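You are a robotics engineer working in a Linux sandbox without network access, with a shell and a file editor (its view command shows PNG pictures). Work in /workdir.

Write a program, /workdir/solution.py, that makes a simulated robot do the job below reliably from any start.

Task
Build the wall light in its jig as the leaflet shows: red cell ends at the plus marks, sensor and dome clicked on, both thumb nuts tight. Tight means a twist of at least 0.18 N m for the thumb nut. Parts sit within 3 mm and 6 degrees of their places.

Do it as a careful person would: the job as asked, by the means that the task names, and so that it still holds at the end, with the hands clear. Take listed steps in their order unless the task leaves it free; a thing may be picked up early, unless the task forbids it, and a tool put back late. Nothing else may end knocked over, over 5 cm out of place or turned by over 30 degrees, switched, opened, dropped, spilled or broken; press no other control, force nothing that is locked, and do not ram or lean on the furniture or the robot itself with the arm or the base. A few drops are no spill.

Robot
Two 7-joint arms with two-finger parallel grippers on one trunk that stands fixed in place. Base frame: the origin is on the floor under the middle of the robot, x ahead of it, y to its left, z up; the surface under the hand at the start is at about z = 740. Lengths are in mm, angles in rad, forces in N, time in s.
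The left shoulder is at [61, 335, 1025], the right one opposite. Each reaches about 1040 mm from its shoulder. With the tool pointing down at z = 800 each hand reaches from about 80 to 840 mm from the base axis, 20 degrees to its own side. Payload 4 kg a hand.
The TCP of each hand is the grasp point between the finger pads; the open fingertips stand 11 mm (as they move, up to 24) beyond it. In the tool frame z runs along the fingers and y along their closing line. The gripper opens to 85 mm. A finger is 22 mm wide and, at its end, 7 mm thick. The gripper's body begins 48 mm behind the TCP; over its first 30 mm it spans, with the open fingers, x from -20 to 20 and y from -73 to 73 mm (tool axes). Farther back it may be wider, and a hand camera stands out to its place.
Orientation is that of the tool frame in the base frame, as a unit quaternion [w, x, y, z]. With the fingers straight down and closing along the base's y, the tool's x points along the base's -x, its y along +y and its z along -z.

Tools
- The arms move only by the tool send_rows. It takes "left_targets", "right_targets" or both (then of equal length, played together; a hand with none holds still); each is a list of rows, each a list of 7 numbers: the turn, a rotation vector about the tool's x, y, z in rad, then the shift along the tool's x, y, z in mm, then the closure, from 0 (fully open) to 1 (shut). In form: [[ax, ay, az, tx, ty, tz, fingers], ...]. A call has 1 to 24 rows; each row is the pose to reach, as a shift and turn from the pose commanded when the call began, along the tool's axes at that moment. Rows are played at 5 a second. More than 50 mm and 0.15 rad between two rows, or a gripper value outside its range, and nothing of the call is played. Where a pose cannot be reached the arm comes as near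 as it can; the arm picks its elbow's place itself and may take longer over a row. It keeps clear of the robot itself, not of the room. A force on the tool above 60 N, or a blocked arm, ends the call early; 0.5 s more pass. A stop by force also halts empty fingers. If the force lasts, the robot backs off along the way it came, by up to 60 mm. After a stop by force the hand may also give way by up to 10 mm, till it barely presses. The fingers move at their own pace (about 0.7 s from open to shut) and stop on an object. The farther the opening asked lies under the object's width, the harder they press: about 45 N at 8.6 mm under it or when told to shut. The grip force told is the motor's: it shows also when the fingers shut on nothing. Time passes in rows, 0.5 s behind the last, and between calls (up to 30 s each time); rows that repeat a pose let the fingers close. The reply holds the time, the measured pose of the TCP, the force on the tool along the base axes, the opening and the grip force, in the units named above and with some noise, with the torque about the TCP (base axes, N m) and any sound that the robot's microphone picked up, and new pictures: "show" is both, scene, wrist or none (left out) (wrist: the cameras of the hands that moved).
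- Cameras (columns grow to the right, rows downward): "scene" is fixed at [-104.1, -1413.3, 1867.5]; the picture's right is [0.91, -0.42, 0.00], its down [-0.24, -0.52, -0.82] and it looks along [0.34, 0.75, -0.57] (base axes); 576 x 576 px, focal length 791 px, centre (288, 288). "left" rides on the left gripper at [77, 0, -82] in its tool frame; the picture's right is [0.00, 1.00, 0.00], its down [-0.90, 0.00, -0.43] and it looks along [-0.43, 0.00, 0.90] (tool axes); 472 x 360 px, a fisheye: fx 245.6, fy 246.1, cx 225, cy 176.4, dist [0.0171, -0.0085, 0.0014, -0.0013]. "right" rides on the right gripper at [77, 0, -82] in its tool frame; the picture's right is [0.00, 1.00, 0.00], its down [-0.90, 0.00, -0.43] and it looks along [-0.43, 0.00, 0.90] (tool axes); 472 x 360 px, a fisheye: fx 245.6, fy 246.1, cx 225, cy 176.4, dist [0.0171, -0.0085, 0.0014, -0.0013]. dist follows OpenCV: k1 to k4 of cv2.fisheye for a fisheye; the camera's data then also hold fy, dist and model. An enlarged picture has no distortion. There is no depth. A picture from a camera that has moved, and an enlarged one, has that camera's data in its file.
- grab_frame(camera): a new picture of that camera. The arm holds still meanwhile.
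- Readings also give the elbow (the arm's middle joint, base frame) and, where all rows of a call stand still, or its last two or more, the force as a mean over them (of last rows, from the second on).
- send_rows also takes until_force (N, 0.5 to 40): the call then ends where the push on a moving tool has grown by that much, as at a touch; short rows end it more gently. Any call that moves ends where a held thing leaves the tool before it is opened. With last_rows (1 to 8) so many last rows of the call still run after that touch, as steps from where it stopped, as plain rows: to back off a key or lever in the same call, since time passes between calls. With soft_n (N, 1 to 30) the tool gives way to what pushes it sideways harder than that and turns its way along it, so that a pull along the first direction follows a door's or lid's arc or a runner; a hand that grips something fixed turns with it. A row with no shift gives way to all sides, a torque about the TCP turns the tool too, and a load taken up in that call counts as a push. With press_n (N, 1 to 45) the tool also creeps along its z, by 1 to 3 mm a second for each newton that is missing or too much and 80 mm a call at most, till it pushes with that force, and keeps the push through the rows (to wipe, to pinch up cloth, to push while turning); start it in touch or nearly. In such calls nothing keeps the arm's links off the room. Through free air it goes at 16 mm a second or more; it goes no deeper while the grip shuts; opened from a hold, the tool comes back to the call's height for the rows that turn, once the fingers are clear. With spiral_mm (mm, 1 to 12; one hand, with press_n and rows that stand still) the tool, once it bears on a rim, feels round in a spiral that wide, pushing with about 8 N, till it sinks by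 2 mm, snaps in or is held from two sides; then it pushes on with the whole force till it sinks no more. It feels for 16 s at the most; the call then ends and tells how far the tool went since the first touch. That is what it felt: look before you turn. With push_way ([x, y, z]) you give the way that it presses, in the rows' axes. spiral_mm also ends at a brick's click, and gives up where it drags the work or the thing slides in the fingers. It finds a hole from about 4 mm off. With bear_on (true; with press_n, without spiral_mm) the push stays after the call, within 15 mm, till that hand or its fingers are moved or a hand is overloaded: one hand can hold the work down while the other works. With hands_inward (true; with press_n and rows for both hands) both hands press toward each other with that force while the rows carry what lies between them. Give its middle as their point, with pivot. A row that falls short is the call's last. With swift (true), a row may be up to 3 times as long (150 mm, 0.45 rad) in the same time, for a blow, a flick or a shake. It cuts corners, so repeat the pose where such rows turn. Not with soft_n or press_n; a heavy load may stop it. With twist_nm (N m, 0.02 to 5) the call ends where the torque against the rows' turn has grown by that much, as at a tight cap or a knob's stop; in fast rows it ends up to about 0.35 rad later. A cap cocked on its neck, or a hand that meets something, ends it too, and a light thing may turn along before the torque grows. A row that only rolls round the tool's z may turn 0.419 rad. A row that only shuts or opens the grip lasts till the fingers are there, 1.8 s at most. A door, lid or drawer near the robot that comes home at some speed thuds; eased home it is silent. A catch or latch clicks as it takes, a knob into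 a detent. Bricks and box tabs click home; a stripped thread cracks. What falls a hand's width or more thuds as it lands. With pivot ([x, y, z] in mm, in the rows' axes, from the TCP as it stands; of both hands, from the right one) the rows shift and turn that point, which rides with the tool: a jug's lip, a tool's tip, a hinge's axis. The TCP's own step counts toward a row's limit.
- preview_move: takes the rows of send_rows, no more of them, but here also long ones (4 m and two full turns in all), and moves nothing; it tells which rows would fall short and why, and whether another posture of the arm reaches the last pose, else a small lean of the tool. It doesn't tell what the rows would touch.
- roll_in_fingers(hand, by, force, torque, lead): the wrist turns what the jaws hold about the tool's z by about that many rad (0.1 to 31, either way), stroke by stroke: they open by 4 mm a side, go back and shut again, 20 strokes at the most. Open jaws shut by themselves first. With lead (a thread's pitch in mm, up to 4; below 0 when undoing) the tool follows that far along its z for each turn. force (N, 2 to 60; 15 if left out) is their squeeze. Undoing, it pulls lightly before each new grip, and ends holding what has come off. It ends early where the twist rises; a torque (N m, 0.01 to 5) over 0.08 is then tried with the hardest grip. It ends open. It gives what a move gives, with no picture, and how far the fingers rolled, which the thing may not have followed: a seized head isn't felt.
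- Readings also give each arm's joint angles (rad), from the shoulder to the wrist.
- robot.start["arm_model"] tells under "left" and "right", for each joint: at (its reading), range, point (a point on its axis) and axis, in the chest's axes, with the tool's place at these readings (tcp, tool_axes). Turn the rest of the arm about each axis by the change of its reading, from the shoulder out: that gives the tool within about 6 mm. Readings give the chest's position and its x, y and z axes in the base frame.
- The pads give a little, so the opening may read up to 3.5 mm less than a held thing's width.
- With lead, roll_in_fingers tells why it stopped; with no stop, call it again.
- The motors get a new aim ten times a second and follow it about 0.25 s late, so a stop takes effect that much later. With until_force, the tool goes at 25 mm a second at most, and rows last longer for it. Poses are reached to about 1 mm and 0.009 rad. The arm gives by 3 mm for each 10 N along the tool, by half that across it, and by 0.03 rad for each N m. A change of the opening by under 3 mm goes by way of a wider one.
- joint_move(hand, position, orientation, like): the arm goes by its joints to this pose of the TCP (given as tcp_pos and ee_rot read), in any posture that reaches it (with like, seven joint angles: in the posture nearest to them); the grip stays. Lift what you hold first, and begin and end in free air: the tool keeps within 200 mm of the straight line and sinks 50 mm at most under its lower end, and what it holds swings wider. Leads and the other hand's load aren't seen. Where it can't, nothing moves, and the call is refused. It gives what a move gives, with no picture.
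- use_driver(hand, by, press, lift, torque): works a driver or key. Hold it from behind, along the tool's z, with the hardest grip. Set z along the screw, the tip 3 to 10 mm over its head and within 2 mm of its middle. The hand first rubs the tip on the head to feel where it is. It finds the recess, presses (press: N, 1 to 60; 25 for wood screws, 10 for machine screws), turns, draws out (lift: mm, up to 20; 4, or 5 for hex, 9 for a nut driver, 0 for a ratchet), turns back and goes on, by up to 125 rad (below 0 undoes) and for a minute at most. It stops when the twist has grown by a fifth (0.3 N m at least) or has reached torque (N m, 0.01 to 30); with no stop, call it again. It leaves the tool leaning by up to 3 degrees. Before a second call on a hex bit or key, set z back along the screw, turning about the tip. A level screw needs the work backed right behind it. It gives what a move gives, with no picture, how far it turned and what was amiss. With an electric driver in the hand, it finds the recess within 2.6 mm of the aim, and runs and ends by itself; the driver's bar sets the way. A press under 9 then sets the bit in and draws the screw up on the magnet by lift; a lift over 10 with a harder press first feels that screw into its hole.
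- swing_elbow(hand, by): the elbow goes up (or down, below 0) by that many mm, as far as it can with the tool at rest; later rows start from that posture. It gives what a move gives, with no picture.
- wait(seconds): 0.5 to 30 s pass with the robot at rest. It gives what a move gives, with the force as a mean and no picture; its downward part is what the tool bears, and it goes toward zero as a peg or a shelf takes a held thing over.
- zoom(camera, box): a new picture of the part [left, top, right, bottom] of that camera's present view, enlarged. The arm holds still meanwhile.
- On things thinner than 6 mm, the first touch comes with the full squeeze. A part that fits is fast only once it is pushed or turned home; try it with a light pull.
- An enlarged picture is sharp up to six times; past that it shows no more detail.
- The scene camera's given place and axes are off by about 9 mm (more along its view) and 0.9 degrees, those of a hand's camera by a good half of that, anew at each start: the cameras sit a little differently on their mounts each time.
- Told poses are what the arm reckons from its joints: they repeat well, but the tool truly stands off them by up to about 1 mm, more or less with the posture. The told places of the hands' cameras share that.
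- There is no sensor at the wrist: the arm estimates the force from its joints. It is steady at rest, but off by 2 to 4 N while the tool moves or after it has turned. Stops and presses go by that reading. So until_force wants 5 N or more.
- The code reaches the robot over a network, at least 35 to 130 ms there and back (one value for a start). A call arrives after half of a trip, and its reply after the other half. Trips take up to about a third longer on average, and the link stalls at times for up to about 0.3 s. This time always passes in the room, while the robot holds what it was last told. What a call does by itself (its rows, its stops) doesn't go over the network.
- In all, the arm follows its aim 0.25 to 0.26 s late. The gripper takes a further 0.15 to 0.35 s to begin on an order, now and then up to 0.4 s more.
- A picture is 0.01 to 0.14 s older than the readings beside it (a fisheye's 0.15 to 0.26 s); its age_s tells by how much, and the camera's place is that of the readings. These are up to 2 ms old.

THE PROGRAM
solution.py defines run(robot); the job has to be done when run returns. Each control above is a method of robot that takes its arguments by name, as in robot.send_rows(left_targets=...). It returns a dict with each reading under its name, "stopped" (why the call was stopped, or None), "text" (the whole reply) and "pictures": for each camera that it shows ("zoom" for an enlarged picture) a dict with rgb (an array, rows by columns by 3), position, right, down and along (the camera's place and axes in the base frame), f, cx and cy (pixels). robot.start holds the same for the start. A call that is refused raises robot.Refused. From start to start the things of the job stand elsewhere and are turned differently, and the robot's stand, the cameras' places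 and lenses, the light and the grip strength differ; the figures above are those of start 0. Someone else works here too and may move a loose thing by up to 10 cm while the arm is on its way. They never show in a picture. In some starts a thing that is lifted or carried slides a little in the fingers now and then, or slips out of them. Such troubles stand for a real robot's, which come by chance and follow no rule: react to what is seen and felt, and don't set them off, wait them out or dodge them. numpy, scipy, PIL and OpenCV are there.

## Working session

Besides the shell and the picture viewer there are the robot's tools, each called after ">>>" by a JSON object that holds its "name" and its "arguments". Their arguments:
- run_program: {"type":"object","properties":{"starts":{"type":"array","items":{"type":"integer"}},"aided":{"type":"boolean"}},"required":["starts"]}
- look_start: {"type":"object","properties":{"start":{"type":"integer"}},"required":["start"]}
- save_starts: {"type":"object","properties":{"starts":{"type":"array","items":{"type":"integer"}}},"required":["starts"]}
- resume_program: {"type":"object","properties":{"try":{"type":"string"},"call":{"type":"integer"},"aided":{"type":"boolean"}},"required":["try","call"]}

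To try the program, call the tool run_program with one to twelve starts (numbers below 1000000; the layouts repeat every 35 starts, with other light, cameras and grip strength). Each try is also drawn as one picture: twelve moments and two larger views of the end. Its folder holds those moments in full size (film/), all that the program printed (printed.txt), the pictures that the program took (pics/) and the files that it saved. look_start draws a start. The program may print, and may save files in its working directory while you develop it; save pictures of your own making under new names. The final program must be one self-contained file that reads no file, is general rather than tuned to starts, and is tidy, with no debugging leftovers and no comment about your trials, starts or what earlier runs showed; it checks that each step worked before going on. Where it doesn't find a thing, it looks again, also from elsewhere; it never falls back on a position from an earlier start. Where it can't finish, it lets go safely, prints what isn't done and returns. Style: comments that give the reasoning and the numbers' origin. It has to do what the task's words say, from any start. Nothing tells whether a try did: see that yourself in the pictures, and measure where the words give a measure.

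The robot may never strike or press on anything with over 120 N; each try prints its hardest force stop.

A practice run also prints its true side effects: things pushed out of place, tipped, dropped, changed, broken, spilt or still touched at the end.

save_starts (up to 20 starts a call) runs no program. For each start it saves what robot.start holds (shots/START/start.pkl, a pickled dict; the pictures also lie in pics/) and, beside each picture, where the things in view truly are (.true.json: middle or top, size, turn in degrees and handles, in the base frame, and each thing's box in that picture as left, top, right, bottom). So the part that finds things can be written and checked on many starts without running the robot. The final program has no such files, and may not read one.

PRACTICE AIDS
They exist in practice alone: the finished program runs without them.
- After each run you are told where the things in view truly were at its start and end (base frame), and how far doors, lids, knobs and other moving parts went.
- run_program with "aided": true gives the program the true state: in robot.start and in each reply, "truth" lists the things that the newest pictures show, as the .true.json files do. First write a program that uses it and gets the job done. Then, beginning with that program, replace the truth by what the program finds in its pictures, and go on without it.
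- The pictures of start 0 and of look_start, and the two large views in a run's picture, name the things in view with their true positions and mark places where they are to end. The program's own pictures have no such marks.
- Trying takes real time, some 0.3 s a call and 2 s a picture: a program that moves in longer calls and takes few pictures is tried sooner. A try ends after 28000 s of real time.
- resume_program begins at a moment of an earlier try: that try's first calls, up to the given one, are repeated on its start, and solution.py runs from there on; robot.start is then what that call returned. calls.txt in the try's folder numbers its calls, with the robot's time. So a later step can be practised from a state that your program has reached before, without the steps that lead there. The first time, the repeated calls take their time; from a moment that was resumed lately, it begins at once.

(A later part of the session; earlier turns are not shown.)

```bash
cd /workdir; cat src/03*.py src/04*.py
```

```text
# ------------------------------------------------------------------------------------------ vision

def doubled(way):
    """Directions as vectors of twice their angle, since an edge runs both ways."""
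    return np.stack([way[..., 0] ** 2 - way[..., 1] ** 2, 2 * way.prod(-1)], -1)


class View:
    """A picture from a hand camera, with the tool's pose and opening and the camera's pose on the tool."""

    def __init__(self, picture, hand, width, mount):
        self.hand, self.width, self.pose = hand, width, hand @ mount
        self.rgb = np.asarray(picture['rgb'], np.float32)
        self.focal = np.array([picture['f'], picture.get('fy', picture['f'])])
        self.centre = np.array([picture['cx'], picture['cy']])
        self.fisheye = picture['dist'] if picture.get('model') == 'fisheye' else None
        # The square root evens out the grain, so that edges between dark faces count too.
        self.tones = cv2.GaussianBlur(np.sqrt(self.rgb + 8) * 16, (0, 0), 0.8)

    def pixels(self, q):
        """Where points given in the camera's frame show."""
        if self.fisheye is None:
            return q[..., :2] / np.maximum(q[..., 2:], 1e-3) * self.focal + self.centre
        r = norm(q[..., :2], axis=-1, keepdims=True) + 1e-9
        t = np.minimum(np.arctan2(r, q[..., 2:]), 1.5)
        return q[..., :2] / r * t * np.polyval([*self.fisheye[::-1], 1], t * t) * self.focal + self.centre

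    def project(self, points):
        return self.pixels(apply(inv(self.pose), points))

    def scale(self, points):
        """Pixels to a mm at these points."""
        return self.focal[0] / np.median(norm(points - self.pose[:3, 3], axis=-1))

    def at_height(self, at, z):
        """A measured pose moved to its known height along the line from the camera to the pads,
        since along that line both the camera's place and a thing's distance are least sure."""
        line = (self.hand @ PAD_SIDE - self.pose)[:3, 3]
        return pose(line * (z - at[2, 3]) / line[2]) @ at

    def shows(self, points, covers=()):
        """Which points are in the picture and not behind the hand or one of the covers (shape, pose)."""
        uv = self.project(points)
        clear = (uv > 3).all(1) & (uv < np.array(self.rgb.shape[1::-1]) - 4).all(1)
        if self.fisheye is not None:
            clear &= norm((uv - self.centre) / self.focal, axis=1) < 1.05  # the lens ends here
        for shape, at in [(hand_shape(round(self.width)), self.hand), *covers]:
            back = inv(at)
            clear[clear] = ~shape.hides(apply(back, points[clear]), apply(back, self.pose[:3, 3]))
        return clear

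    def outline(self, shape, at, covers=()):
        edges = shape.outline(apply(inv(at), self.pose[:3, 3]))
        return edges[self.shows(apply(at, edges[:, 0]), covers)]

    @staticmethod
    def read(image, uv, how=cv2.INTER_LINEAR):
        uv = uv.astype(np.float32)
        return cv2.remap(image, uv[..., 0], uv[..., 1], how, borderMode=cv2.BORDER_REPLICATE)

    def levelled(self, spot, half, cell):
        """This view as a camera in the same place would have it looking straight down, cut to a square round
        a spot. In it a thing keeps its looks as it moves sideways."""
        chart, eye = Chart(spot - half, spot + half, cell), self.pose[:3, 3]
        row, column = (eye[:2] - chart.low) / cell
        smooth = cv2.GaussianBlur(self.rgb, (0, 0), 0.4 * cell * self.scale(spot))
        picture = dict(rgb=self.read(smooth, self.project(chart.points(spot[2]))),
                       f=(eye[2] - spot[2]) / cell, cx=column, cy=row)
        return View(picture, self.hand, self.width, inv(self.hand) @ pose(eye, [[0, 1, 0], [1, 0, 0], [0, 0, -1]]))

    def trace(self, edges, seen_at):
        """Pixels and directions of the edges of a shape whose pose in the camera's frame is seen_at."""
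        uv = self.pixels(apply(seen_at, edges[:, 0]))
        return uv, unit(self.pixels(apply(seen_at, edges[:, 0] + 0.1 * edges[:, 1])) - uv)

    def mat(self):
        """The colour of the bench's green mat in this picture, if it shows."""
        r, g, b = self.rgb.transpose(2, 0, 1)
        green = (g > 1.3 * r + 5) & (g > b)
        return np.median(self.rgb[green], 0) if green.mean() > 0.02 else None

    def grain(self):
        """The way the edges run at each pixel, doubled; near 1 long at a clear edge."""
        gx, gy = (cv2.Sobel(self.tones, -1, a, 1 - a, scale=1 / 8) for a in (1, 0))
        xx, yy, xy = (gx * gx).sum(2), (gy * gy).sum(2), (gx * gy).sum(2)
        field = np.dstack([yy - xx, -2 * xy]) / (cv2.dilate(xx + yy, None) + 9)[..., None]
        field[[0, -1]] = field[:, [0, -1]] = 0
        return field

    def discount(self, known):
        """Take out of the grain what known things (shape, pose) account for, lest it support something else."""
        field = np.zeros_like(self.grain)
        for k, (shape, at) in enumerate(known):
            radius = int(1.2 * self.scale(at[:3, 3]) + 1)
            for uv, way in zip(*self.trace(self.outline(shape, at, known[:k] + known[k + 1:]), inv(self.pose) @ at)):
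                cv2.circle(field, uv.round().astype(int).tolist(), radius, doubled(way).tolist(), -1)
        self.grain -= field * (field * self.grain).sum(2, keepdims=True).clip(0)

    def support(self, edges, poses, blur=0.0):
        """For each pose, how well edges in the picture run along these edges: 0 by chance, 1 at best."""
        field = cv2.GaussianBlur(self.grain, (0, 0), blur) if blur else self.grain
        uv, way = self.trace(edges, inv(self.pose) @ poses)
        return (self.read(field, uv) * doubled(way)).sum(-1).mean(-1)

    def match(self, edges, seen_at, reach):
        """Search across each edge for the picture's edge: its pixels, the normals, and weights."""
        uv, way = self.trace(edges, seen_at)
        across = way[:, ::-1] * [1, -1]
        steps = np.arange(-np.ceil(reach) - 1.5, np.ceil(reach) + 1.6, 0.5)
        line = uv[:, None] + steps[:, None] * across[:, None]
        profile = sum(self.read(self.tones, line + a * way[:, None], cv2.INTER_CUBIC) for a in (-1.5, 0, 1.5)) / 3
        slope = norm(profile[:, 2:] - profile[:, :-2], axis=2)
        before, here, after, steps = slope[:, :-2], slope[:, 1:-1], slope[:, 2:], steps[2:-2]
        peaks = np.where((here >= before) & (here > after), here, 0)
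        best = np.argmax(peaks / (peaks + 8) * np.exp(-1.1 * (steps / reach) ** 2), 1)
        before, here, after = (a[np.arange(len(best)), best] for a in (before, peaks, after))
        offset = steps[best] + np.clip(0.25 * (after - before) / np.maximum(2 * here - before - after, 1e-6), -1, 1)
        return uv + offset[:, None] * across, across, here ** 2 / (here ** 2 + 25)


def adjust(sights, spread, reaches, start=None):
    """Robust least squares on edges. A sight is (view, edges, function from the unknowns to the shape's
    pose in the camera's frame); `spread` is how far each unknown is expected to be off zero."""
    spread = np.array(spread, float)
    x = np.zeros(len(spread)) if start is None else np.array(start, float)
    free = np.flatnonzero(spread)
    for reach in reaches:
        matches = [view.match(edges, seen_at(x), reach) for view, edges, seen_at in sights]

        def misses(y):
            return np.concatenate([((view.pixels(apply(seen_at(y), edges[:, 0])) - uv) * across).sum(1)
                                   for (view, edges, seen_at), (uv, across, _) in zip(sights, matches)])
        miss, trust = misses(x), np.concatenate([m[2] for m in matches])
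        slopes = np.array([(misses(x + 1e-3 * np.diag(spread)[k]) - miss) / 1e-3 for k in free]).T
        step = np.zeros(len(free))
        for _ in range(6):
            # Neighbouring points err alike, so ten of them count as one.
            weight = 0.1 * trust / (1 + ((miss + slopes @ step) / (reach / 3.5)) ** 2)
            step = -np.linalg.solve(slopes.T @ (slopes * weight[:, None]) + np.eye(len(free)),
                                    slopes.T @ (weight * miss) + x[free] / spread[free])
        x[free] += step * spread[free]
    return x


def nudges(six):
    poses = np.tile(np.eye(4), (len(six), 1, 1))
    poses[:, :3, 3], poses[:, :3, :3] = six[:, :3], Rotation.from_rotvec(six[:, 3:]).as_matrix()
    return poses


def search(seen, guess, spans):
    """The nudge within +-spans (shifts, then turns) with most support, from a coarse grid to ever finer ones.
    The grid lies along the principal directions of motion in the picture, so its steps are alike in pixels."""
    seen = [(view, edges[::len(edges) // 150 + 1], len(edges)) for view, edges in seen]
    probes = guess @ nudges(np.r_[np.zeros((1, 6)), 0.01 * np.diag(spans)])
    uv = np.concatenate([view.project(apply(probes, edges[:, 0])) for view, edges, _ in seen], 1)
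    axes, extents, _ = np.linalg.svd((uv[1:] - uv[0]).reshape(6, -1) / 0.01 / np.sqrt(uv.shape[1]), full_matrices=False)
    limits = abs(axes).sum(0) * extents
    step = 1.5
    while np.prod(2 * np.round(limits / step) + 1) > 3000:
        step *= 1.15
    best, counts = np.zeros((1, 6)), np.round(limits / step)
    while step > 0.9:
        moves = np.stack(np.meshgrid(*[np.arange(-n, n + 1) for n in counts]), -1).reshape(-1, 6)
        shares = np.unique((best[:, None] + moves * step / (extents + 1e-9) @ axes.T).reshape(-1, 6).round(6), axis=0)
        shares = shares[abs(shares).max(1) < 1.25]
        poses = guess @ nudges(shares * spans)
        score = sum(weight * view.support(edges, poses, 0.35 * step) for view, edges, weight in seen)
        best = shares[np.argsort(-score)[:30]]
        step /= 2
        counts = np.minimum(np.round(limits / step), 1)
    return best[0] * spans


def fit(views, shape, guess, spread, spans=None, covers=()):
    """The pose near `guess` at which the shape best fits the views, and the support that it has there.
    With `spans` a search comes first, since the edges alone pull only from a few pixels off."""
    def outlines(at):
        found = [(view, view.outline(shape, at, covers)) for view in views]
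        return [(view, edges) for view, edges in found if len(edges) >= 12]
    seen, x = outlines(guess), np.zeros(6)
    if seen and spans is not None:
        x = search(seen, guess, np.array(spans, float))
        seen = outlines(guess @ nudge(x))
    if not seen:
        return guess, 0.0
    sights = [(view, edges, lambda y, T=inv(view.pose) @ guess: T @ nudge(y)) for view, edges in seen]
    at = guess @ nudge(adjust(sights, spread, (5, 4, 3, 2, 2), x))
    return at, np.average([view.support(edges, at[None])[0] for view, edges in seen],
                          weights=[len(edges) for _, edges in seen])


def fit_lengthwise(views, shape, guess, covers):
    """A long part's sides fit anywhere along it, and its holes or LEDs every 31 mm: find where most of it fits."""
    def evidence(result):
        return (result[1] - 0.3) * sum(len(view.outline(shape, result[0], covers)) for view in views)
    return max((fit(views, shape, guess @ flat(shift), (9, 1, 1, 0.01, 0.01, 0.01), (13, 1, 0, 0, 0, 0), covers)
                for shift in range(-93, 94, 31)), key=evidence)


# ---------------------------------------------------------------------------------- finding things

MAT = np.float32([58, 100, 86])  # the green of the bench's mat in average light


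class Thing:
    """A thing on the bench, with a score for how surely it is what it seems."""

    def __init__(self, kind, at, score=2.5):
        self.kind, self.pose, self.score = kind, at, score

    @property
    def middle(self):
        return apply(self.pose, (0, 0, self.kind.height / 2))

    @property
    def points(self):
        return apply(self.pose, self.kind.shape.edges[::3, 0])

    def covers(self, point, margin=0.0):
        hull = cv2.convexHull(apply(self.pose, self.kind.corners)[:, :2].astype(np.float32))
        return cv2.pointPolygonTest(hull, (float(point[0]), float(point[1])), True) > -margin


def top_view(views, chart, z):
    """The views as one picture of the plane at height z, each spot taken from those that see it nearest and
    steepest. The mat serves as a colour card, which undoes exposure and colour cast."""
    points = chart.points(z)
    total, weights = np.zeros(points.shape), np.full(chart.size, 1e-30)
    for view in views:
        seen = view.shows(points[::4, ::4].reshape(-1, 3)).reshape(chart.size[0] // 4, -1)
        seen = cv2.erode(seen.astype(np.uint8), None).repeat(4, 0).repeat(4, 1)
        gain = 1.0 if view.mat is None else MAT / view.mat
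        ray = points - view.pose[:3, 3]
        weight = seen * (300 * ray[..., 2] ** 2 / norm(ray, axis=2) ** 3) ** 10
        total += view.read(view.rgb, view.project(points)) * gain * weight[..., None]
        weights += weight
    return (total / weights[..., None]).astype(np.float32)


def colours(top):
    """How far each spot of a top view has each colour. The mat reads warm -0.25, cool -0.07, light 81."""
    r, g, b = top.transpose(2, 0, 1)
    warm, cool, light = (r - g) / (r + g + 10), (b - g) / (b + g + 10), top.mean(2)
    plain = ramp(warm, -0.14, -0.07) * ramp(warm, 0.13, 0.07) * ramp(abs(cool), 0.14, 0.08)
    contrast = cv2.morphologyEx(light, cv2.MORPH_GRADIENT, np.ones((3, 3)))
    mat = ramp(warm, -0.1, -0.16) * ramp(cool, 0.03, -0.01)
    mat_cool = cv2.blur(mat * cool, (31, 31)) / (cv2.blur(mat, (31, 31)) + 1e-3)
    return {
        'mat': mat,
        'plain': plain,
        'black': plain * ramp(light, 115, 90) * (light > 0),
        'grey': plain * ramp(light, 175, 145) * (light > 0),
        'haze': plain * ramp(light, 100, 115),
        'pale': plain * ramp(light, 110, 135),
        'white': plain * ramp(light, 140, 175),
        'glitter': plain * ramp(contrast / (light + 60), 0.12, 0.3),
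        'resin': ramp(warm, -0.05, -0.1) * ramp(cool - mat_cool, -0.005, -0.03),
        'yellow': ramp(cool, -0.2, -0.3) * ramp(warm, -0.05, 0) * ramp(warm, 0.2, 0.14),
        'orange': ramp(warm, 0.1, 0.16) * ramp(cool, -0.05, -0.1),
        'red': ramp(warm, 0.12, 0.22) * ramp(cool, -0.14, -0.08),
        'blue': ramp(cool, 0.06, 0.13)}


def outlines_like(kind, maps, chart, count):
    """Up to `count` (score, x, y, yaw) where the kind's colours fill its outline and end there."""
    shrink = 2 if kind.radius > 60 else 1
    cell = chart.cell * shrink
    half = 2 * cell * np.ceil((kind.radius + 14) / cell / 2)
    stamp = Chart((-half, -half), (half, half), cell)
    names = {name for name, _ in kind.paint if name}
    rim = kind.paint[0][0] if kind.paint[0][0] in ('yellow', 'orange', 'blue') else 'plain'
    bench = bench_outline(maps['mat'])[::shrink, ::shrink]
    maps = {name: cv2.blur(maps[name], (shrink, shrink))[::shrink, ::shrink] for name in names | {rim}}
    turns = int(np.clip(kind.radius, 24, 90) / kind.ways) if kind.ways else 1
    yaws, scores = np.arange(turns) * 2 * np.pi / max(kind.ways, 1) / turns, []
    for yaw in yaws:
        patches = np.zeros(stamp.size, np.uint8)
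        for k, (_, outline) in enumerate(kind.paint, 1):
            stamp.fill(patches, apply(flat(yaw=yaw), outline), k)
        away = cv2.distanceTransform((patches == 0).astype(np.uint8), cv2.DIST_L2, 3) * cell
        areas = [(rim, (away > 3) & (away < 11))] + [(name, patches == k) for k, (name, _) in enumerate(kind.paint, 1) if name]
        spill, *filled = [cv2.filter2D(maps[name], -1, area / area.sum()).clip(0) for name, area in areas]
        scores.append(np.prod(filled, 0) ** (1 / len(filled)) * (1 - spill))
    best, found = np.max(scores, 0) * bench, []
    while len(found) < count and best.max() > 0.2:
        i, j = np.unravel_index(best.argmax(), best.shape)
        found.append((best[i, j], *(chart.low + cell * np.array([i, j])), yaws[np.argmax([s[i, j] for s in scores])]))
        cv2.circle(best, (int(j), int(i)), int(max(18, kind.radius / 2) / cell), 0, -1)
    return found


def best_views(views, kind, at, count):
    """The views that show most of a thing, and largest."""
    points = apply(at, kind.shape.edges[::7, 0])
    worth = np.array([view.shows(points).mean() ** 3 * view.scale(points) for view in views])
    return [views[k] for k in np.argsort(-worth)[:count] if worth[k] > 0.5 * worth.max()]


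def right_colour(views, kind, at):
    """Whether a thing has its kind's colour where it seems to lie. Nut, cup and dome have much the same outline;
    in units of the mat's brightness a nut is dark all over (up to 0.8), the dome is light all over (from 1.6),
    and a cup's mirror is both (under 1.1 and over 1.25). From the side they are darker."""
    inside = apply(at, np.concatenate([disc(d, kind.height - (9 if kind is CELL else 2), n=2 * d) for d in (8, 11, 14, 16)]))
    for view in views:
        if view.mat is None or not view.shows(inside).all():
            continue
        rgb = view.read(view.rgb, view.project(inside)[None])
        dark, light = np.percentile(rgb.sum(2) / view.mat.sum(), (10, 90))
        seen = NUT if light < 1.03 else DOME if dark > 1.35 else CUP
        if kind in (NUT, CUP, DOME) and seen is not kind and (tilt_of(at) < 0.35 or (kind, seen) not in ((CUP, NUT), (DOME, CUP))):
            return False
        shares = colours(rgb * (MAT / view.mat))
        if kind in (SENSOR, CELL) and sum(shares[name].mean() for name, _ in kind.paint if name) < 0.15:
            return False
    return True


def bench_outline(mat):
    """The hull of the mat in a top view; beyond the bench's edge lie things of all colours."""
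    inside = np.zeros(mat.shape, np.uint8)
    spots = cv2.findNonZero(cv2.morphologyEx((mat > 0.5).astype(np.uint8), cv2.MORPH_OPEN, np.ones((9, 9))))
    return inside if spots is None else cv2.fillConvexPoly(inside, cv2.convexHull(spots), 1)


def find_things(views, wanted, chart, table):
    """Things lying on the bench as they usually do, the likeliest first; `wanted` counts them by kind."""
    maps = functools.cache(lambda z: colours(top_view(views, chart, table + z)))
    found = []
    for kind, count in wanted.items():
        for score, x, y, yaw in outlines_like(kind, maps(37 if kind is HOOD else 10), chart, count + 3):
            guess = flat(x, y, table + RESTS_AT.get(kind, 0), yaw)
            seen = best_views(views, kind, guess, 2)
            turn = 11 / kind.radius * bool(kind.ways)
            # The case's outline doesn't tell which end has the board's bay; its inside does.
            at, support = max((fit(seen, kind.shape, guess @ flat(yaw=flip), (9, 9, 1, 0, 0, turn), (9, 9, 0, 0, 0, turn))
                               for flip in ((0, np.pi) if kind is CASE else (0,))), key=lambda result: result[1])
            if score + support / kind.crisp > 1 and right_colour(seen[:1], kind, at):
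                found.append(Thing(kind, raised(at, guess[2, 3] - at[2, 3]), score + support / kind.crisp))
    kept = []
    for thing in sorted(found, key=lambda thing: -thing.score):
        rivals = [other for other in kept if {other.kind, thing.kind} != {RACK, CELL}]
        if not any(other.covers(thing.middle) or thing.covers(other.middle) for other in rivals):
            kept.append(thing)
    return kept


def strange_spots(view, kind, things, chart, table):
    """Where something of about this kind's size lies on the mat that is none of the known things."""
    points = chart.points(table + 8)
    top = top_view([view], chart, table + 8)
    known = np.zeros(view.rgb.shape[:2], np.uint8)
    for thing in things:
        cv2.fillConvexPoly(known, cv2.convexHull(view.project(thing.points).astype(np.int32)), 1)
    mat, unknown = colours(top)['mat'], view.read(cv2.dilate(known, None), view.project(points)) == 0
    strange = (mat < 0.5) & (top[..., 1] > 0) & unknown & (bench_outline(mat) > 0)
    patches, count = ndimage.label(ndimage.binary_opening(strange, np.ones((3, 3))))
    usual = cv2.contourArea(cv2.convexHull(kind.corners[:, :2].astype(np.float32))) / chart.cell ** 2
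    return [points[patches == k].mean(0) for k in range(1, count + 1) if 0.2 < (patches == k).sum() / usual < 3]


def postures(kind):
    """The turns in which a fallen part is looked for. A small one may lie any way up, a long one lies about level."""
    def turns(count, ways=1):
        return np.arange(count // ways) * 2 * np.pi / count
    if kind.radius < 30:
        angles = [(yaw, tip, spin) for tip in np.linspace(0, np.pi, 13) for yaw in turns(int(23 * np.sin(tip)) + 1)
                  for spin in turns(24, kind.ways or 24)]
    else:
        angles = [(yaw, 0, 0) for yaw in turns(2 * int(kind.radius), kind.ways)]
        angles += [(0, tip * np.pi / 2, 0) for tip in BOTH if kind is CELL]
    return Rotation.from_euler('ZYZ', angles).as_matrix()


def locate(views, kind, spot, heights, known, possible):
    """A thing of this kind in any posture near a spot, with its middle at one of the heights, or None. The
    outline of each posture is slid over each view; the best matches of all views together are then fitted."""
    cell, reach = max(1.0, kind.radius / 60), 30 + kind.radius / 4
    across = np.arange(-reach, reach, 1.5 * cell)
    middles = np.stack(np.meshgrid(spot[0] + across, spot[1] + across, heights), -1).reshape(len(across), -1, 3)
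    levelled = [view.levelled(spot, kind.radius + reach + 15, cell) for view in views]
    for view in views + levelled:
        view.discount(known)
    fields = [(view, cv2.GaussianBlur(view.grain, (0, 0), 1.0), view.project(middles)) for view in levelled]
    guesses = []
    for turn in postures(kind):
        at, score = pose(spot, turn) @ flat(z=-kind.height / 2), 0
        for view, field, where in fields:
            uv, way = view.trace(kind.shape.outline(apply(inv(at), view.pose[:3, 3])), inv(view.pose) @ at)
            uv = (uv - view.project(spot)).round().astype(int)
            stamp = np.zeros((2 * abs(uv).max() + 1,) * 2 + (2,), np.float32)
            stamp[tuple(uv.T[::-1] + len(stamp) // 2)] = doubled(way)
            score += view.read(sum(cv2.filter2D(field[..., k], -1, stamp[..., k]) for k in (0, 1)) / norm(stamp), where)
        guesses.append((score.max(), pose(middles.reshape(-1, 3)[score.argmax()] - spot) @ at))
    guesses = guesses[:1] + sorted(guesses, key=lambda guess: -guess[0])[:20 if kind.radius < 30 else 6]
    spans = None if kind.radius < 30 else (6, 6, 10, 0.5 * (kind is not CELL), 0.3, 0.03)
    best, most = None, 0
    for _, guess in guesses:
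        at = fit(views, kind.shape, guess, (5, 5, 5, 0.2, 0.2, 0.2), spans)[0] if spans else guess
        for seen in (levelled, views):
            at, support = fit(seen, kind.shape, at, (5, 5, 5, 0.2, 0.2, 0.2), covers=known)
        if kind.radius > 100 and support > 0.5 * kind.crisp:
            at = fit_lengthwise(views, kind.shape, at, known)[0]
            at, support = fit(views, kind.shape, at, (5, 5, 5, 0.2, 0.2, 0.2), (3, 3, 10, 0.1, 0.16, 0.02), known)
        thing = Thing(kind, at, 1 + support / kind.crisp)
        shown, whole = (sum(len(view.outline(kind.shape, at, covers)) for view in views) for covers in (known, ()))
        evidence = (support - 0.1) * shown
        enough = 0.6 * kind.crisp if kind.radius > 100 else max(0.7 * kind.crisp, 0.34)  # a few edges may fit by chance
        if support > enough and shown > 0.4 * whole and evidence > most and possible(thing) and right_colour(views, kind, at):
            best, most = thing, evidence
    return best


def mount_from_pads(view):
    """The camera's pose on the tool as far as a close-up of the shut pads tells it: all but its tilt."""
    pads = view.hand @ PAD_SIDE
    pads = pads @ nudge(search([(view, np.r_[PADS.edges, FINGERS.edges][:, :2])], pads, np.array([16, 10, 14, 0, 0, 0])))
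    sight = view, PADS.edges[:, :2], lambda x: inv(view.pose) @ pads @ nudge(x)
    return PAD_SIDE @ inv(pads @ nudge(adjust([sight], (9, 9, 9, 0.015, 0.015, 0.015), (9, 7, 5, 4, 3, 2)))) @ view.pose


def calibrate(mounts, close_ups, rounds, jig):
    """Both cameras' poses on their tools: the pads fix a camera to its hand, and its tilt
    follows from the jig, which is level and in the same place in every view."""
    def sight(k, view, edges, at):
        return view, edges, lambda x: inv(view.hand @ mounts[k] @ nudge(x[6 * k:])) @ at(x)
    sights = []
    for k, close_up in enumerate(close_ups):
        sights += [sight(k, close_up, PADS.edges[:, :2], lambda x, pads=close_up.hand @ PAD_SIDE: pads)] * 3
        for pair in rounds:
            edges = pair[k].outline(JIG.shape, jig)
            if len(edges) > 150:
                sights.append(sight(k, pair[k], edges, lambda x: jig @ nudge(x[12:])))
    x = adjust(sights, [4, 4, 4, 0.015, 0.015, 0.015] * 2 + [5, 5, 0.5, 0, 0, 0.02], (8, 6, 5, 4, 3, 3, 2, 2))
    return [mount @ nudge(x[6 * k:]) for k, mount in enumerate(mounts)]
```

```bash
cd /workdir; cat src/05*.py src/06*.py
```

```text
# -------------------------------------------------------------------------------------------- arms

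class Failed(Exception):
    """A move didn't work out, and is worth another try; the message says what was seen or felt."""


class Stuck(Exception):
    """The job can't go on."""


DOWN = pose(turn=(np.pi, 0, 0))  # fingers down, the camera toward +x
UPPER_ARM, FOREARM, HAND = 420.8, 314.4, 309.5  # between the joints of robot.start["arm_model"]
ELBOW_ROOM = 470  # to either side; the bench's side wall may be as near as 570
HUNTING = np.diag([0.5, 0.5, 0.6, 0.002, 0.002, 0.004]) ** 2  # how the tool strays about its aim


def hand_pose(position, yaw, lean=(0, 0, 0)):
    return pose(position, lean) @ flat(yaw=yaw) @ DOWN


def lean_and_yaw(hand):
    lean = swing(-UP, hand[:3, 2])
    return lean, yaw_of(pose(turn=-lean) @ hand)


def plumb(start, z, step=28):
    """Poses straight up or down to a height."""
    rise = z - start[2, 3]
    return [raised(start, height) for height in np.linspace(0, rise, int(np.ceil(abs(rise) / step)) + 1)[1:]]


class Link:
    """Calls the robot and listens to every reply: a part snaps as it clicks on, and pops as it comes off."""

    def __init__(self, robot):
        self.robot, self.clicks = robot, 0

    def __call__(self, control, **arguments):
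        try:
            reply = getattr(self.robot, control)(**arguments)
        except self.robot.Refused as refusal:
            raise Failed(f'{control} was refused: {refusal}') from refusal
        for sound in re.findall('snap|pop', str(reply.get('heard'))):
            self.clicks = max(self.clicks + (1 if sound == 'snap' else -1), 0)
        return reply


class Arm:
    """One arm with its gripper and camera. `pose` is the measured pose and `aim` the commanded one;
    `load` is the thing in its fingers and `held` that thing's pose in the tool frame."""

    def __init__(self, call, start, side):
        self.call, self.side = call, side
        self.sign = 1 if side == 'left' else -1
        self.shoulder = np.add(start['chest position'], start['arm_model'][side]['point'][1])
        self.note(start)
        self.aim, self.doubt, self.asked = self.pose, HUNTING.copy(), min(self.width, 85)
        self.load, self.held, self.shunned = None, None, []
        picture = start['pictures'].get(side) or call('grab_frame', camera=side)['pictures'][side]
        axes = Rotation.from_matrix(np.array([picture['right'], picture['down'], picture['along']]).T)
        self.mount = inv(self.pose) @ pose(picture['position'], axes.as_matrix())
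        self.first_view = self.view(picture)

    def note(self, reply):
        def read(name):
            return np.array(reply[f'{self.side}_{name}'], float)
        self.pose = pose(read('tcp_pos'), Rotation.from_quat(np.roll(read('ee_rot'), -1)).as_matrix())
        self.width, self.squeeze, self.force = float(read('width')), float(read('grip_force')), read('contact_force')
        self.joints, self.elbow = read('joint angles'), read('elbow')
        return reply

    def view(self, picture):
        return View(picture, self.pose, self.width, self.mount)

    def frame(self):
        return self.view(self.call('grab_frame', camera=self.side)['pictures'][self.side])

    def zoom(self, points, margin):
        """A close-up that holds the points with so many mm round them, as far as the camera sees them."""
        seen = apply(inv(self.pose @ self.mount), points)
        seen = seen[norm(seen, axis=1) < norm(seen, axis=1).min() + 45]  # of a long part, the near end will do
        size = np.array(self.first_view.rgb.shape[1::-1])
        uv = np.clip(self.first_view.pixels(seen), 0, size)
        half = np.ptp(uv, axis=0).max() / 2 + margin * self.first_view.focal[0] / norm(seen.mean(0))
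        half = int(np.clip(half, size[0] / 12, 140))  # past six times it shows no more
        middle = np.clip((uv.min(0) + uv.max(0)) / 2, half, size - half).astype(int)
        box = [*(middle - half).tolist(), *(middle + half).tolist()]
        return self.view(self.call('zoom', camera=self.side, box=box)['pictures']['zoom'])

    def bearing(self, hand):
        """The direction from the shoulder to the wrist. The last joint is at zero when the yaw equals it."""
        wrist = apply(hand, (0, 0, -HAND)) - self.shoulder
        return np.arctan2(wrist[1], wrist[0])

    def twist(self, hand):
        return wrap(lean_and_yaw(hand)[1] - self.bearing(hand))

    def strain(self, hand):
        """How awkward a pose is with the elbow up: 0 if easy, a few near the arm's limits, else infinite.
        Poses near one that has given trouble count as awkward too."""
        wrist = apply(hand, (0, 0, -HAND)) - self.shoulder
        span = norm(wrist)
        if not 260 < span < UPPER_ARM + FOREARM - 7 or hand[2, 2] > -0.7:
            return np.inf
        twist, elbow = abs(self.twist(hand)), self.highest_elbow(wrist)
        bend, forward = norm(swing(wrist - elbow, hand[:3, 2])), elbow[:2] @ unit(wrist[:2])
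        if twist > 2.95 or not 0.25 < bend < 1.98 or forward < 50:  # a straight wrist or an upright upper arm is singular
            return np.inf
        across = -self.sign * hand[1, 3] - 0.5 * (hand[0, 3] - 350)  # toward the other arm at rest
        return (3 * ramp(span, 700, 728) + 2 * ramp(twist, 2.3, 2.95) + 2 * ramp(bend, 1.8, 1.98)
                + 2 * ramp(bend, 0.45, 0.25) + 4 * ramp(forward, 130, 50) + 2 * ramp(across, -100, 160)
                + 40 * ramp(across, 160, 220) + 5 * sum(close(hand, other, 50, 0.25) for other in self.shunned))

    @staticmethod
    def highest_elbow(wrist):
        along = unit(wrist)
        out = (UPPER_ARM ** 2 - FOREARM ** 2 + wrist @ wrist) / (2 * norm(wrist))
        return out * along + np.sqrt(max(UPPER_ARM ** 2 - out ** 2, 0)) * unit(UP - along[2] * along)

    def rows(self, poses):
        steps = [inv(self.aim) @ at for at in poses]
        return [[*turn_of(step).tolist(), *step[:3, 3].tolist(), float(1 - self.asked / 85)] for step in steps]

    def follow(self, reply, goal, unsure=0.0):
        """Rows count from the commanded pose, which no reading tells. It is kept by dead reckoning and drawn
        toward the readings by a Kalman filter; `unsure` is how far, in mm, the call may have shifted it."""
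        self.note(reply)
        back = inv(goal) @ self.aim
        carry = np.kron(np.eye(2), back[:3, :3])
        carry[:3, 3:] = np.cross(back[:3, 3], back[:3, :3], axis=0)
        off = inv(goal) @ self.pose
        off = np.r_[off[:3, 3], turn_of(off)]
        surprise = np.where(off ** 2 > 16 * np.diag(HUNTING), 4 * abs(off), 0)
        doubt = carry @ self.doubt @ carry.T + np.diag(surprise + np.repeat([0.05 + unsure, 0.0002], 3)) ** 2
        gain = doubt @ inv(doubt + HUNTING * (9 if unsure else 1))
        self.aim, self.doubt = goal @ nudge(gain @ off), doubt - gain @ doubt
        return reply

    def play(self, poses, **how):
        for k in range(0, len(poses), 24):
            part = poses[k:k + 24]
            reply = self.note(self.call('send_rows', **{f'{self.side}_targets': self.rows(part)}, **how))
            if "row's line" in reply['text']:  # a touch leaves the commanded pose on the line, as far as the tool got
                self.follow(reply, raised(part[-1], self.pose[2, 3] - part[-1][2, 3]))
            elif reply['stopped']:
                self.follow(reply, self.pose, 3.0)
            else:
                self.follow(reply, part[-1], 3.0 * ('short by' in reply['text']))
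            if reply['stopped'] or self.load and self.empty:
                break
        return reply

    @property
    def empty(self):
        return self.width < self.asked + 3 or self.squeeze < 3

    def turning_to(self, goal):
        """The angle from the aim to a goal, the way round that the last joint's range allows, and a function
        that gives the pose at a position with a share of that turn done."""
        (lean, yaw), (new_lean, new_yaw) = lean_and_yaw(self.aim), lean_and_yaw(goal)
        change = wrap(new_yaw - yaw)
        if not close(self.aim, goal, 100, 0.2):
            wound = self.bearing(self.aim) - self.sign * self.joints[6]
            change = self.bearing(goal) + self.twist(goal) - wound - wrap(yaw - wound)
        return (abs(change) + norm(new_lean - lean),
                lambda position, share: hand_pose(position, yaw + share * change, lean + share * (new_lean - lean)))

    def line(self, start, goal, step, turn):
        """Poses from a start, which is turned like the aim, to a goal, at most so far apart."""
        shift, (angle, turned) = goal[:3, 3] - start[:3, 3], self.turning_to(goal)
        count = int(max(norm(shift) / step, angle / turn)) + 1
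        return [turned(start[:3, 3] + u * shift, u) for u in np.arange(1, count + 1) / count]

    def move(self, goal):
        self.play(self.line(self.aim, goal, 25, 0.1))

    def go(self, poses, **how):
        """Follow a long way through free air, and see that the hand arrives."""
        goal, poses, stopped = poses[-1], poses + poses[-1:], None
        while poses and not stopped:
            # The elbow follows half of the hand's way, and swings by up to 125 mm for each radian that the hand turns.
            swung = 125 * self.sign * (self.twist(self.aim) - np.array([self.twist(at) for at in poses]))
            out = swung + self.sign * (self.elbow[1] + (np.array(poses)[:, 1, 3] - self.aim[1, 3]) / 2)
            count = 1 + np.argmax(np.r_[(swung > 60) & (out > ELBOW_ROOM), True])
            stopped, poses = self.play(poses[:count], **how)['stopped'], poses[count:]
            if self.load and self.empty:
                raise Failed(f'the {self.load.kind.name} left the fingers on the way')
            if not stopped:
                self.lift_elbow()
        if not stopped and not close(self.pose, goal, 6, 0.05) and close(self.pose, goal, 60, 1):
            self.move(goal)
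        if not close(self.pose, goal, 12, 0.1):
            self.shunned.append(goal)
            raise Failed(f"the {self.side} arm did not arrive: {stopped or 'it fell short'}")

    def lift_elbow(self):
        """Turning the hand swings the elbow aside, toward the wall or the other arm: bring it back up."""
        top = self.shoulder + self.highest_elbow(apply(self.pose, (0, 0, -HAND)) - self.shoulder)
        if norm(top - self.elbow) > 160 or abs(self.elbow[1]) > max(abs(top[1]) + 50, ELBOW_ROOM - 50):
            with contextlib.suppress(Failed):
                self.note(self.call('swing_elbow', hand=self.side, by=float(top[2] - self.elbow[2] - 3)))

    @property
    def tangled(self):
        """Shoulder and wrist can be bent either way for the same pose; bent backward, their other joints run out."""
        return min(self.joints[[1, 5]]) < 0 or max(abs(self.joints[[0, 2, 4]])) > 2.9

    def untangle(self):
        self.note(self.call('joint_move', hand=self.side, position=self.aim[:3, 3].tolist(),
                            orientation=np.roll(Rotation.from_matrix(self.aim[:3, :3]).as_quat(), 1).tolist(),
                            like=[-0.8, 0.4, -0.6, 2, 0.3, 0.8, 0.3]))
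        self.aim, self.doubt = self.pose, 9 * HUNTING

    def lower(self, goal, force, past=0.0):
        """Go down to a pose, and so far past it, slowly at the end, till something resists. Gives the gap left."""
        start = self.aim[2, 3] - goal[2, 3]
        heights = np.r_[np.arange(start - 2, 6, -4.8), np.arange(min(start, 5), -past, -2.5), -past, -past]
        if not self.play([raised(goal, height) for height in heights], until_force=force)['stopped']:
            self.aim[2, 3] = goal[2, 3] - past  # in touch the arm gives, so the reading says nothing of the aim
        return self.pose[2, 3] - goal[2, 3]

    def set_opening(self, width):
        self.asked = float(np.clip(width, 0, 85))
        self.play([self.aim])

    def let_go(self):
        """Open just enough to clear the part, since its neighbours are near, and back off."""
        self.load = None
        self.set_opening(self.width + 5)
        rise = plumb(self.aim, self.pose[2, 3] + 45, 16)
        self.play(rise + rise[-1:])

    def roll(self, by, **how):
        """Turn the nut between the fingers; gives why it stopped, if it did."""
        reply = self.note(self.call('roll_in_fingers', hand=self.side, by=by, **how))
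        self.aim, self.doubt, self.asked = self.pose, 9 * HUNTING, min(self.width, 85)
        return reply['stopped'] or ''


# ---------------------------------------------------------------------------------- choosing a grip

HOVER = 55  # a part is looked at from so far above the gripping pose
LEAN = 0.6  # with more lean than this the hand's camera would come down on the bench


@functools.cache
def hand_points(width):
    """Points on the fingers, and on the underside of the body, the camera and the box across from it."""
    inner, tip = width / 2, tip_reach(width)
    sections = [(0, 11, 7), (4, 11, 7), (8, 11, 13), (14, 11, 13), (22, 11, 13), (30, 11, 14), (37, 19.5, 22), (45, 19.5, 31)]
    fingers = [(x, side * (inner + y), tip - back) for back, half, thick in sections for side in BOTH
               for x in np.linspace(-half, half, 7) for y in np.linspace(0, thick, 4)]
    body = [(x, y, -48) for x in np.linspace(-20, 20, 5) for y in np.linspace(-1, 1, 13) * max(62, inner + 31)]
    body += [(side * x, y, -64) for side in BOTH for x in range(35, 105, 11) for y in range(-24, 25, 12)]
    return np.array(fingers), np.array(body, float)


class Relief:
    """The heights of things round a spot, to tell how near a hand comes to them. `room` tells for points
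    how far they are from the leaflet and the walls."""

    def __init__(self, things, spot, half, table, room):
        self.chart, self.table, self.room = Chart(spot[:2] - half, spot[:2] + half, 1), table, room
        self.heights = {0: np.full(self.chart.size, table, np.float32)}
        solids = [apply(thing.pose, solid[2]) for thing in things for solid in thing.kind.shape.solids]
        for corners in sorted(solids, key=lambda corners: corners[:, 2].max()):
            self.chart.fill(self.heights[0], corners, corners[:, 2].max())

    def clearance(self, points, margin):
        """How far each point is above all that lies within a margin of it."""
        if margin not in self.heights:
            ring = cv2.getStructuringElement(cv2.MORPH_ELLIPSE, (2 * margin + 1,) * 2)
            self.heights[margin] = cv2.dilate(self.heights[0], ring)
        return points[..., 2] - self.chart.read(self.heights[margin], points)

    def crowding(self, hand, width):
        """0 with room to spare, a few when it gets tight, 30 or more where the hand would hit something."""
        fingers, body = (apply(hand, points) for points in hand_points(round(width)))
        return (sum(cost * ramp(self.clearance(fingers, margin).min(), 0, -1.5) for margin, cost in ((0, 30), (2, 3), (6, 1)))
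                + 40 * (self.clearance(body, 6).min() < 5)
                + 40 * ramp(self.room(np.r_[fingers, body]).min(), 8, -25) ** 2)


def alike(kind, at):
    """The poses in which a thing looks the same."""
    count = kind.ways or 24
    return [at @ flat(yaw=2 * np.pi * k / count) for k in range(count)]


def nearest_alike(kind, at, other):
    yaw = yaw_of(inv(at) @ other)
    return at @ flat(yaw=yaw - wrap(yaw, 2 * np.pi / kind.ways) if kind.ways else yaw)


class Hold(typing.NamedTuple):
    """One way to hold a part."""
    cost: float
    grip: Grip
    held: np.ndarray  # the part's pose in the tool frame
    proper: bool  # whether the part can be seated this way


@functools.cache
def holds(kind):
    """The ways to hold a part, the plainest first."""
    usual, found = GRIPS[kind], []

    def add(grip, cost, yaw, pitch, roll=0, spot=(0, 0), aside=0, beyond=None):
        at = flat(*spot, grip.middle, yaw) @ pose(turn=(0, pitch, 0)) @ pose(turn=(roll, 0, 0)) @ DOWN
        # Leaning lowers a corner of a fingertip, so the hand rises by as much.
        drop = 10 * abs(at[2, 0]) + (grip.width / 2 + 4) * abs(at[2, 1])
        beyond = (grip.middle - grip.tips - drop) / -at[2, 2] if beyond is None else beyond
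        proper = grip in (usual, SOCKET) and abs(pitch) <= (0.01 if kind is NUT else LEAN)  # a nut turns about the tool's z
        found.append(Hold(cost, grip, inv(at @ flat(aside, 0, beyond - tip_reach(grip.width))), proper))
    for yaw in {CASE: (0, np.pi), CELL: (0, np.pi), BOARD: (0, np.pi / 2)}.get(kind, (0,)):
        for pitch in np.linspace(-LEAN, LEAN, 13):
            cost = 8 * abs(pitch) + 12 * pitch ** 2
            for slide, roll in itertools.product({0, usual.slide, -usual.slide}, set(np.linspace(-1, 1, 7) * usual.roll)):
                add(usual, cost + 2 * bool(slide) + 40 * abs(roll), yaw, pitch, roll, (slide, 0))
            for side in BOTH:
                if kind is CASE:
                    add(STUD_BLOCK, cost + 10, yaw + np.pi / 2, pitch, spot=(side * STUDS[0], 0))
                if kind is STRIP:
                    add(SOCKET, cost + 8 + 2 * side, (1 + side) * np.pi / 4, pitch)
                if kind is LENS and side * pitch < -0.25:  # fingers that lean over the far edge keep it from tipping
                    add(RAKE, cost + 5, np.pi / 2, pitch, spot=(0, 33 * side))
        if kind.radius < 40:  # from the side or from below, for a part that has tipped over
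            for pitch, side, aside, beyond in itertools.product(np.arange(0.65, 2.7, 0.1), BOTH, (0, 6, -6), (6, 3.5, 1)):
                add(usual, 9 + 10 * pitch + abs(aside) / 6 - beyond / 2, yaw, side * pitch, aside=aside, beyond=beyond)
    return sorted(found, key=lambda hold: hold.cost)


class Plan(typing.NamedTuple):
    cost: float
    arm: Arm
    hand: np.ndarray  # the tool's pose at the grip
    opening: float
    hold: Hold


def turning(arm, start, goal):
    """A small cost for turning the hand, which takes time."""
    first, last = (arm.bearing(at) + arm.twist(at) for at in (start, goal))
    return 0.3 * abs(last - first)


def plan_setting(arm, kind, held, width, start, seats, relief):
    """(cost, the tool's pose) to set down a part held this way. Of a tipped part, as far upright as the lean allows."""
    options = []
    for at in seats:
        hand = at @ inv(held)
        lean, yaw = lean_and_yaw(hand)
        if norm(lean) > LEAN + 0.04 and kind.radius < 40:
            hand = hand_pose((0, 0, 0), yaw, LEAN * unit(lean))
            points = apply(hand, np.r_[apply(held, kind.corners), hand_points(round(width + 5))[0]])
            hand[:3, 3] = at[:3, 3] - (*(hand @ held)[:2, 3], points[:, 2].min())
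        cost = arm.strain(raised(hand, GRIPS[kind].entry + 20))
        if cost < np.inf:
            cost += relief.crowding(hand, width + 5) + turning(arm, start, hand)
        options.append((cost, hand))
    return min(options, key=lambda option: option[0])


def plan_grip(arms, thing, around, seats, at_seat, stop_over):
    """The easiest way to take a thing such that the same hand can set it on a seat, or None.
    For a stop-over on the mat, any grip will do."""
    kind, best = thing.kind, None
    for hold in holds(kind):
        if best and hold.cost > best.cost:
            break
        for arm in arms if hold.proper or stop_over else ():
            options, width = [], hold.grip.width
            for at in alike(kind, thing.pose):
                hand = at @ inv(hold.held)
                strain = max(arm.strain(hand), arm.strain(raised(hand, HOVER)))
                if strain < np.inf and apply(hand, hand_points(round(width))[0])[:, 2].min() > around.table - 1.5:
                    options += [(strain + turning(arm, arm.pose, hand) + around.crowding(hand, width + spare) + 8 / spare,
                                 hand, width + spare) for spare in (18, 10, 6)]
            if options:
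                cost, hand, opening = min(options, key=lambda option: option[0])
                cost += hold.cost + plan_setting(arm, kind, hold.held, width, hand, seats, at_seat)[0]
                if cost < (best.cost if best else np.inf):
                    best = Plan(cost, arm, hand, opening, hold)
    return best


def cheapest_way(points, cost, start, end):
    """The way from one of these points to another, through neighbours, with the least summed cost."""
    a, b = cKDTree(points).query_pairs(32, output_type='ndarray').T
    graph = sparse.coo_matrix(((norm(points[a] - points[b], axis=1) + 0.1) * (cost[a] + cost[b]), (a, b)), (len(points),) * 2)
    following, way = sparse.csgraph.dijkstra(graph, False, end, True)[1], [start]
    while way[-1] != end:
        way.append(following[way[-1]])
    return points[way]


def plan_way(arm, goal, z, extent, room, step, turn, toll=lambda spots: 0):
    """Poses at height z, at most `step` and `turn` apart, that lead to above the goal. All that moves (`extent`,
    in the tool frame) keeps off the leaflet and the walls, also as it turns; `toll` is a cost for passing over a spot."""
    angle, turned = arm.turning_to(goal)
    ends = np.array([arm.aim[:3, 3], goal[:3, 3]]) * (1, 1, 0)
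    spots = np.r_[ends, Chart(ends.min(0) - 200, ends.max(0) + 200, 14).points(0).reshape(-1, 3)]
    out = norm((spots - arm.shoulder)[:, :2], axis=1)
    fare = 1 + toll(spots) + 20 * (out > max(*out[:2], 640)) + 20 * (spots[:, 0] < 330)
    layers = int(angle / 0.2) + 1  # the turn is a third axis of the grid
    shares = np.arange(layers + 1) / layers
    free = np.array([room(spots[:, None] + apply(turned((0, 0, z), share), extent)).min(1) for share in shares])
    points = (spots + 14 * layers * shares[:, None, None] * UP).reshape(-1, 3)
    cost = (fare + 3 * ramp(free, 50, 20) + 100 * ramp(free, 20, -60)).ravel()
    way = cheapest_way(points, cost, 0, layers * len(spots) + 1) / (1, 1, 14 * layers)
    moves = abs(np.diff(way, axis=0))
    rows = np.r_[0, np.cumsum(np.maximum(norm(moves[:, :2], axis=1) / step, angle * moves[:, 2] / turn) + 1e-3)]
    samples = [np.interp(np.linspace(0, rows[-1], int(rows[-1]) + 2), rows, values) for values in way.T]
    return np.array([turned((x, y, z), share) for x, y, share in zip(*samples)])


def hull_points(points):
    """Some points that stand for all these, seen from along z: the outermost one in each square of 25 mm."""
    points = points[np.argsort(-norm(points[:, :2], axis=1))]
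    return points[np.unique(points[:, :2] // 25, axis=0, return_index=True)[1]]


def plan_travel(arm, goal, height, room):
    """Swift poses for an empty hand: up to a height, across, and down. Swift rows cut corners unless repeated."""
    first, last = (raised(at, max(height - at[2, 3], 0)) for at in (arm.aim, goal))
    extent, across = hull_points(hand_points(85)[1]), arm.line(first, last, 60, 0.3)
    free = room(apply(np.array([first] + across), extent)).min(1)
    if free.min() < min(free[0], free[-1], 20) - 5:
        across = list(plan_way(arm, last, last[2, 3] / 2 + first[2, 3] / 2, extent, room, 45, 0.3))
    return plumb(arm.aim, first[2, 3]) + [first] + across + [last] + plumb(last, goal[2, 3]) + [goal]


def plan_carry(arm, goal, relief):
    """Poses that take the load to above the goal. It stays low, and a small one over the bare mat as long
    as it can, so that it comes to no harm and does none if it slips."""
    kind = arm.load.kind
    extent = np.concatenate([apply(arm.held, np.r_[kind.corners, kind.shape.edges[::4, 0]]), *hand_points(round(arm.width))])
    hands = plan_way(arm, goal, relief.table + 45, hull_points(extent), relief.room, 26, 0.14,
                     lambda spots: 5 * (kind.radius < 100) * ramp(relief.clearance(spots + relief.table * UP, 25), 0, -40))
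    swept = apply(hands, extent)
    # 23 mm clears every small part, even one that has been moved since it was seen.
    rises = np.maximum(9 - relief.clearance(swept, 14), relief.table + 23 - swept[..., 2]).max(1)
    rises = ndimage.grey_dilation(rises, structure=[-90, -60, -30, 0, 0, 0, -30, -60, -90], mode='nearest')
    return plumb(arm.aim, hands[0, 2, 3] + rises[0]) + [raised(hand, rise) for hand, rise in zip(hands, rises)]
```

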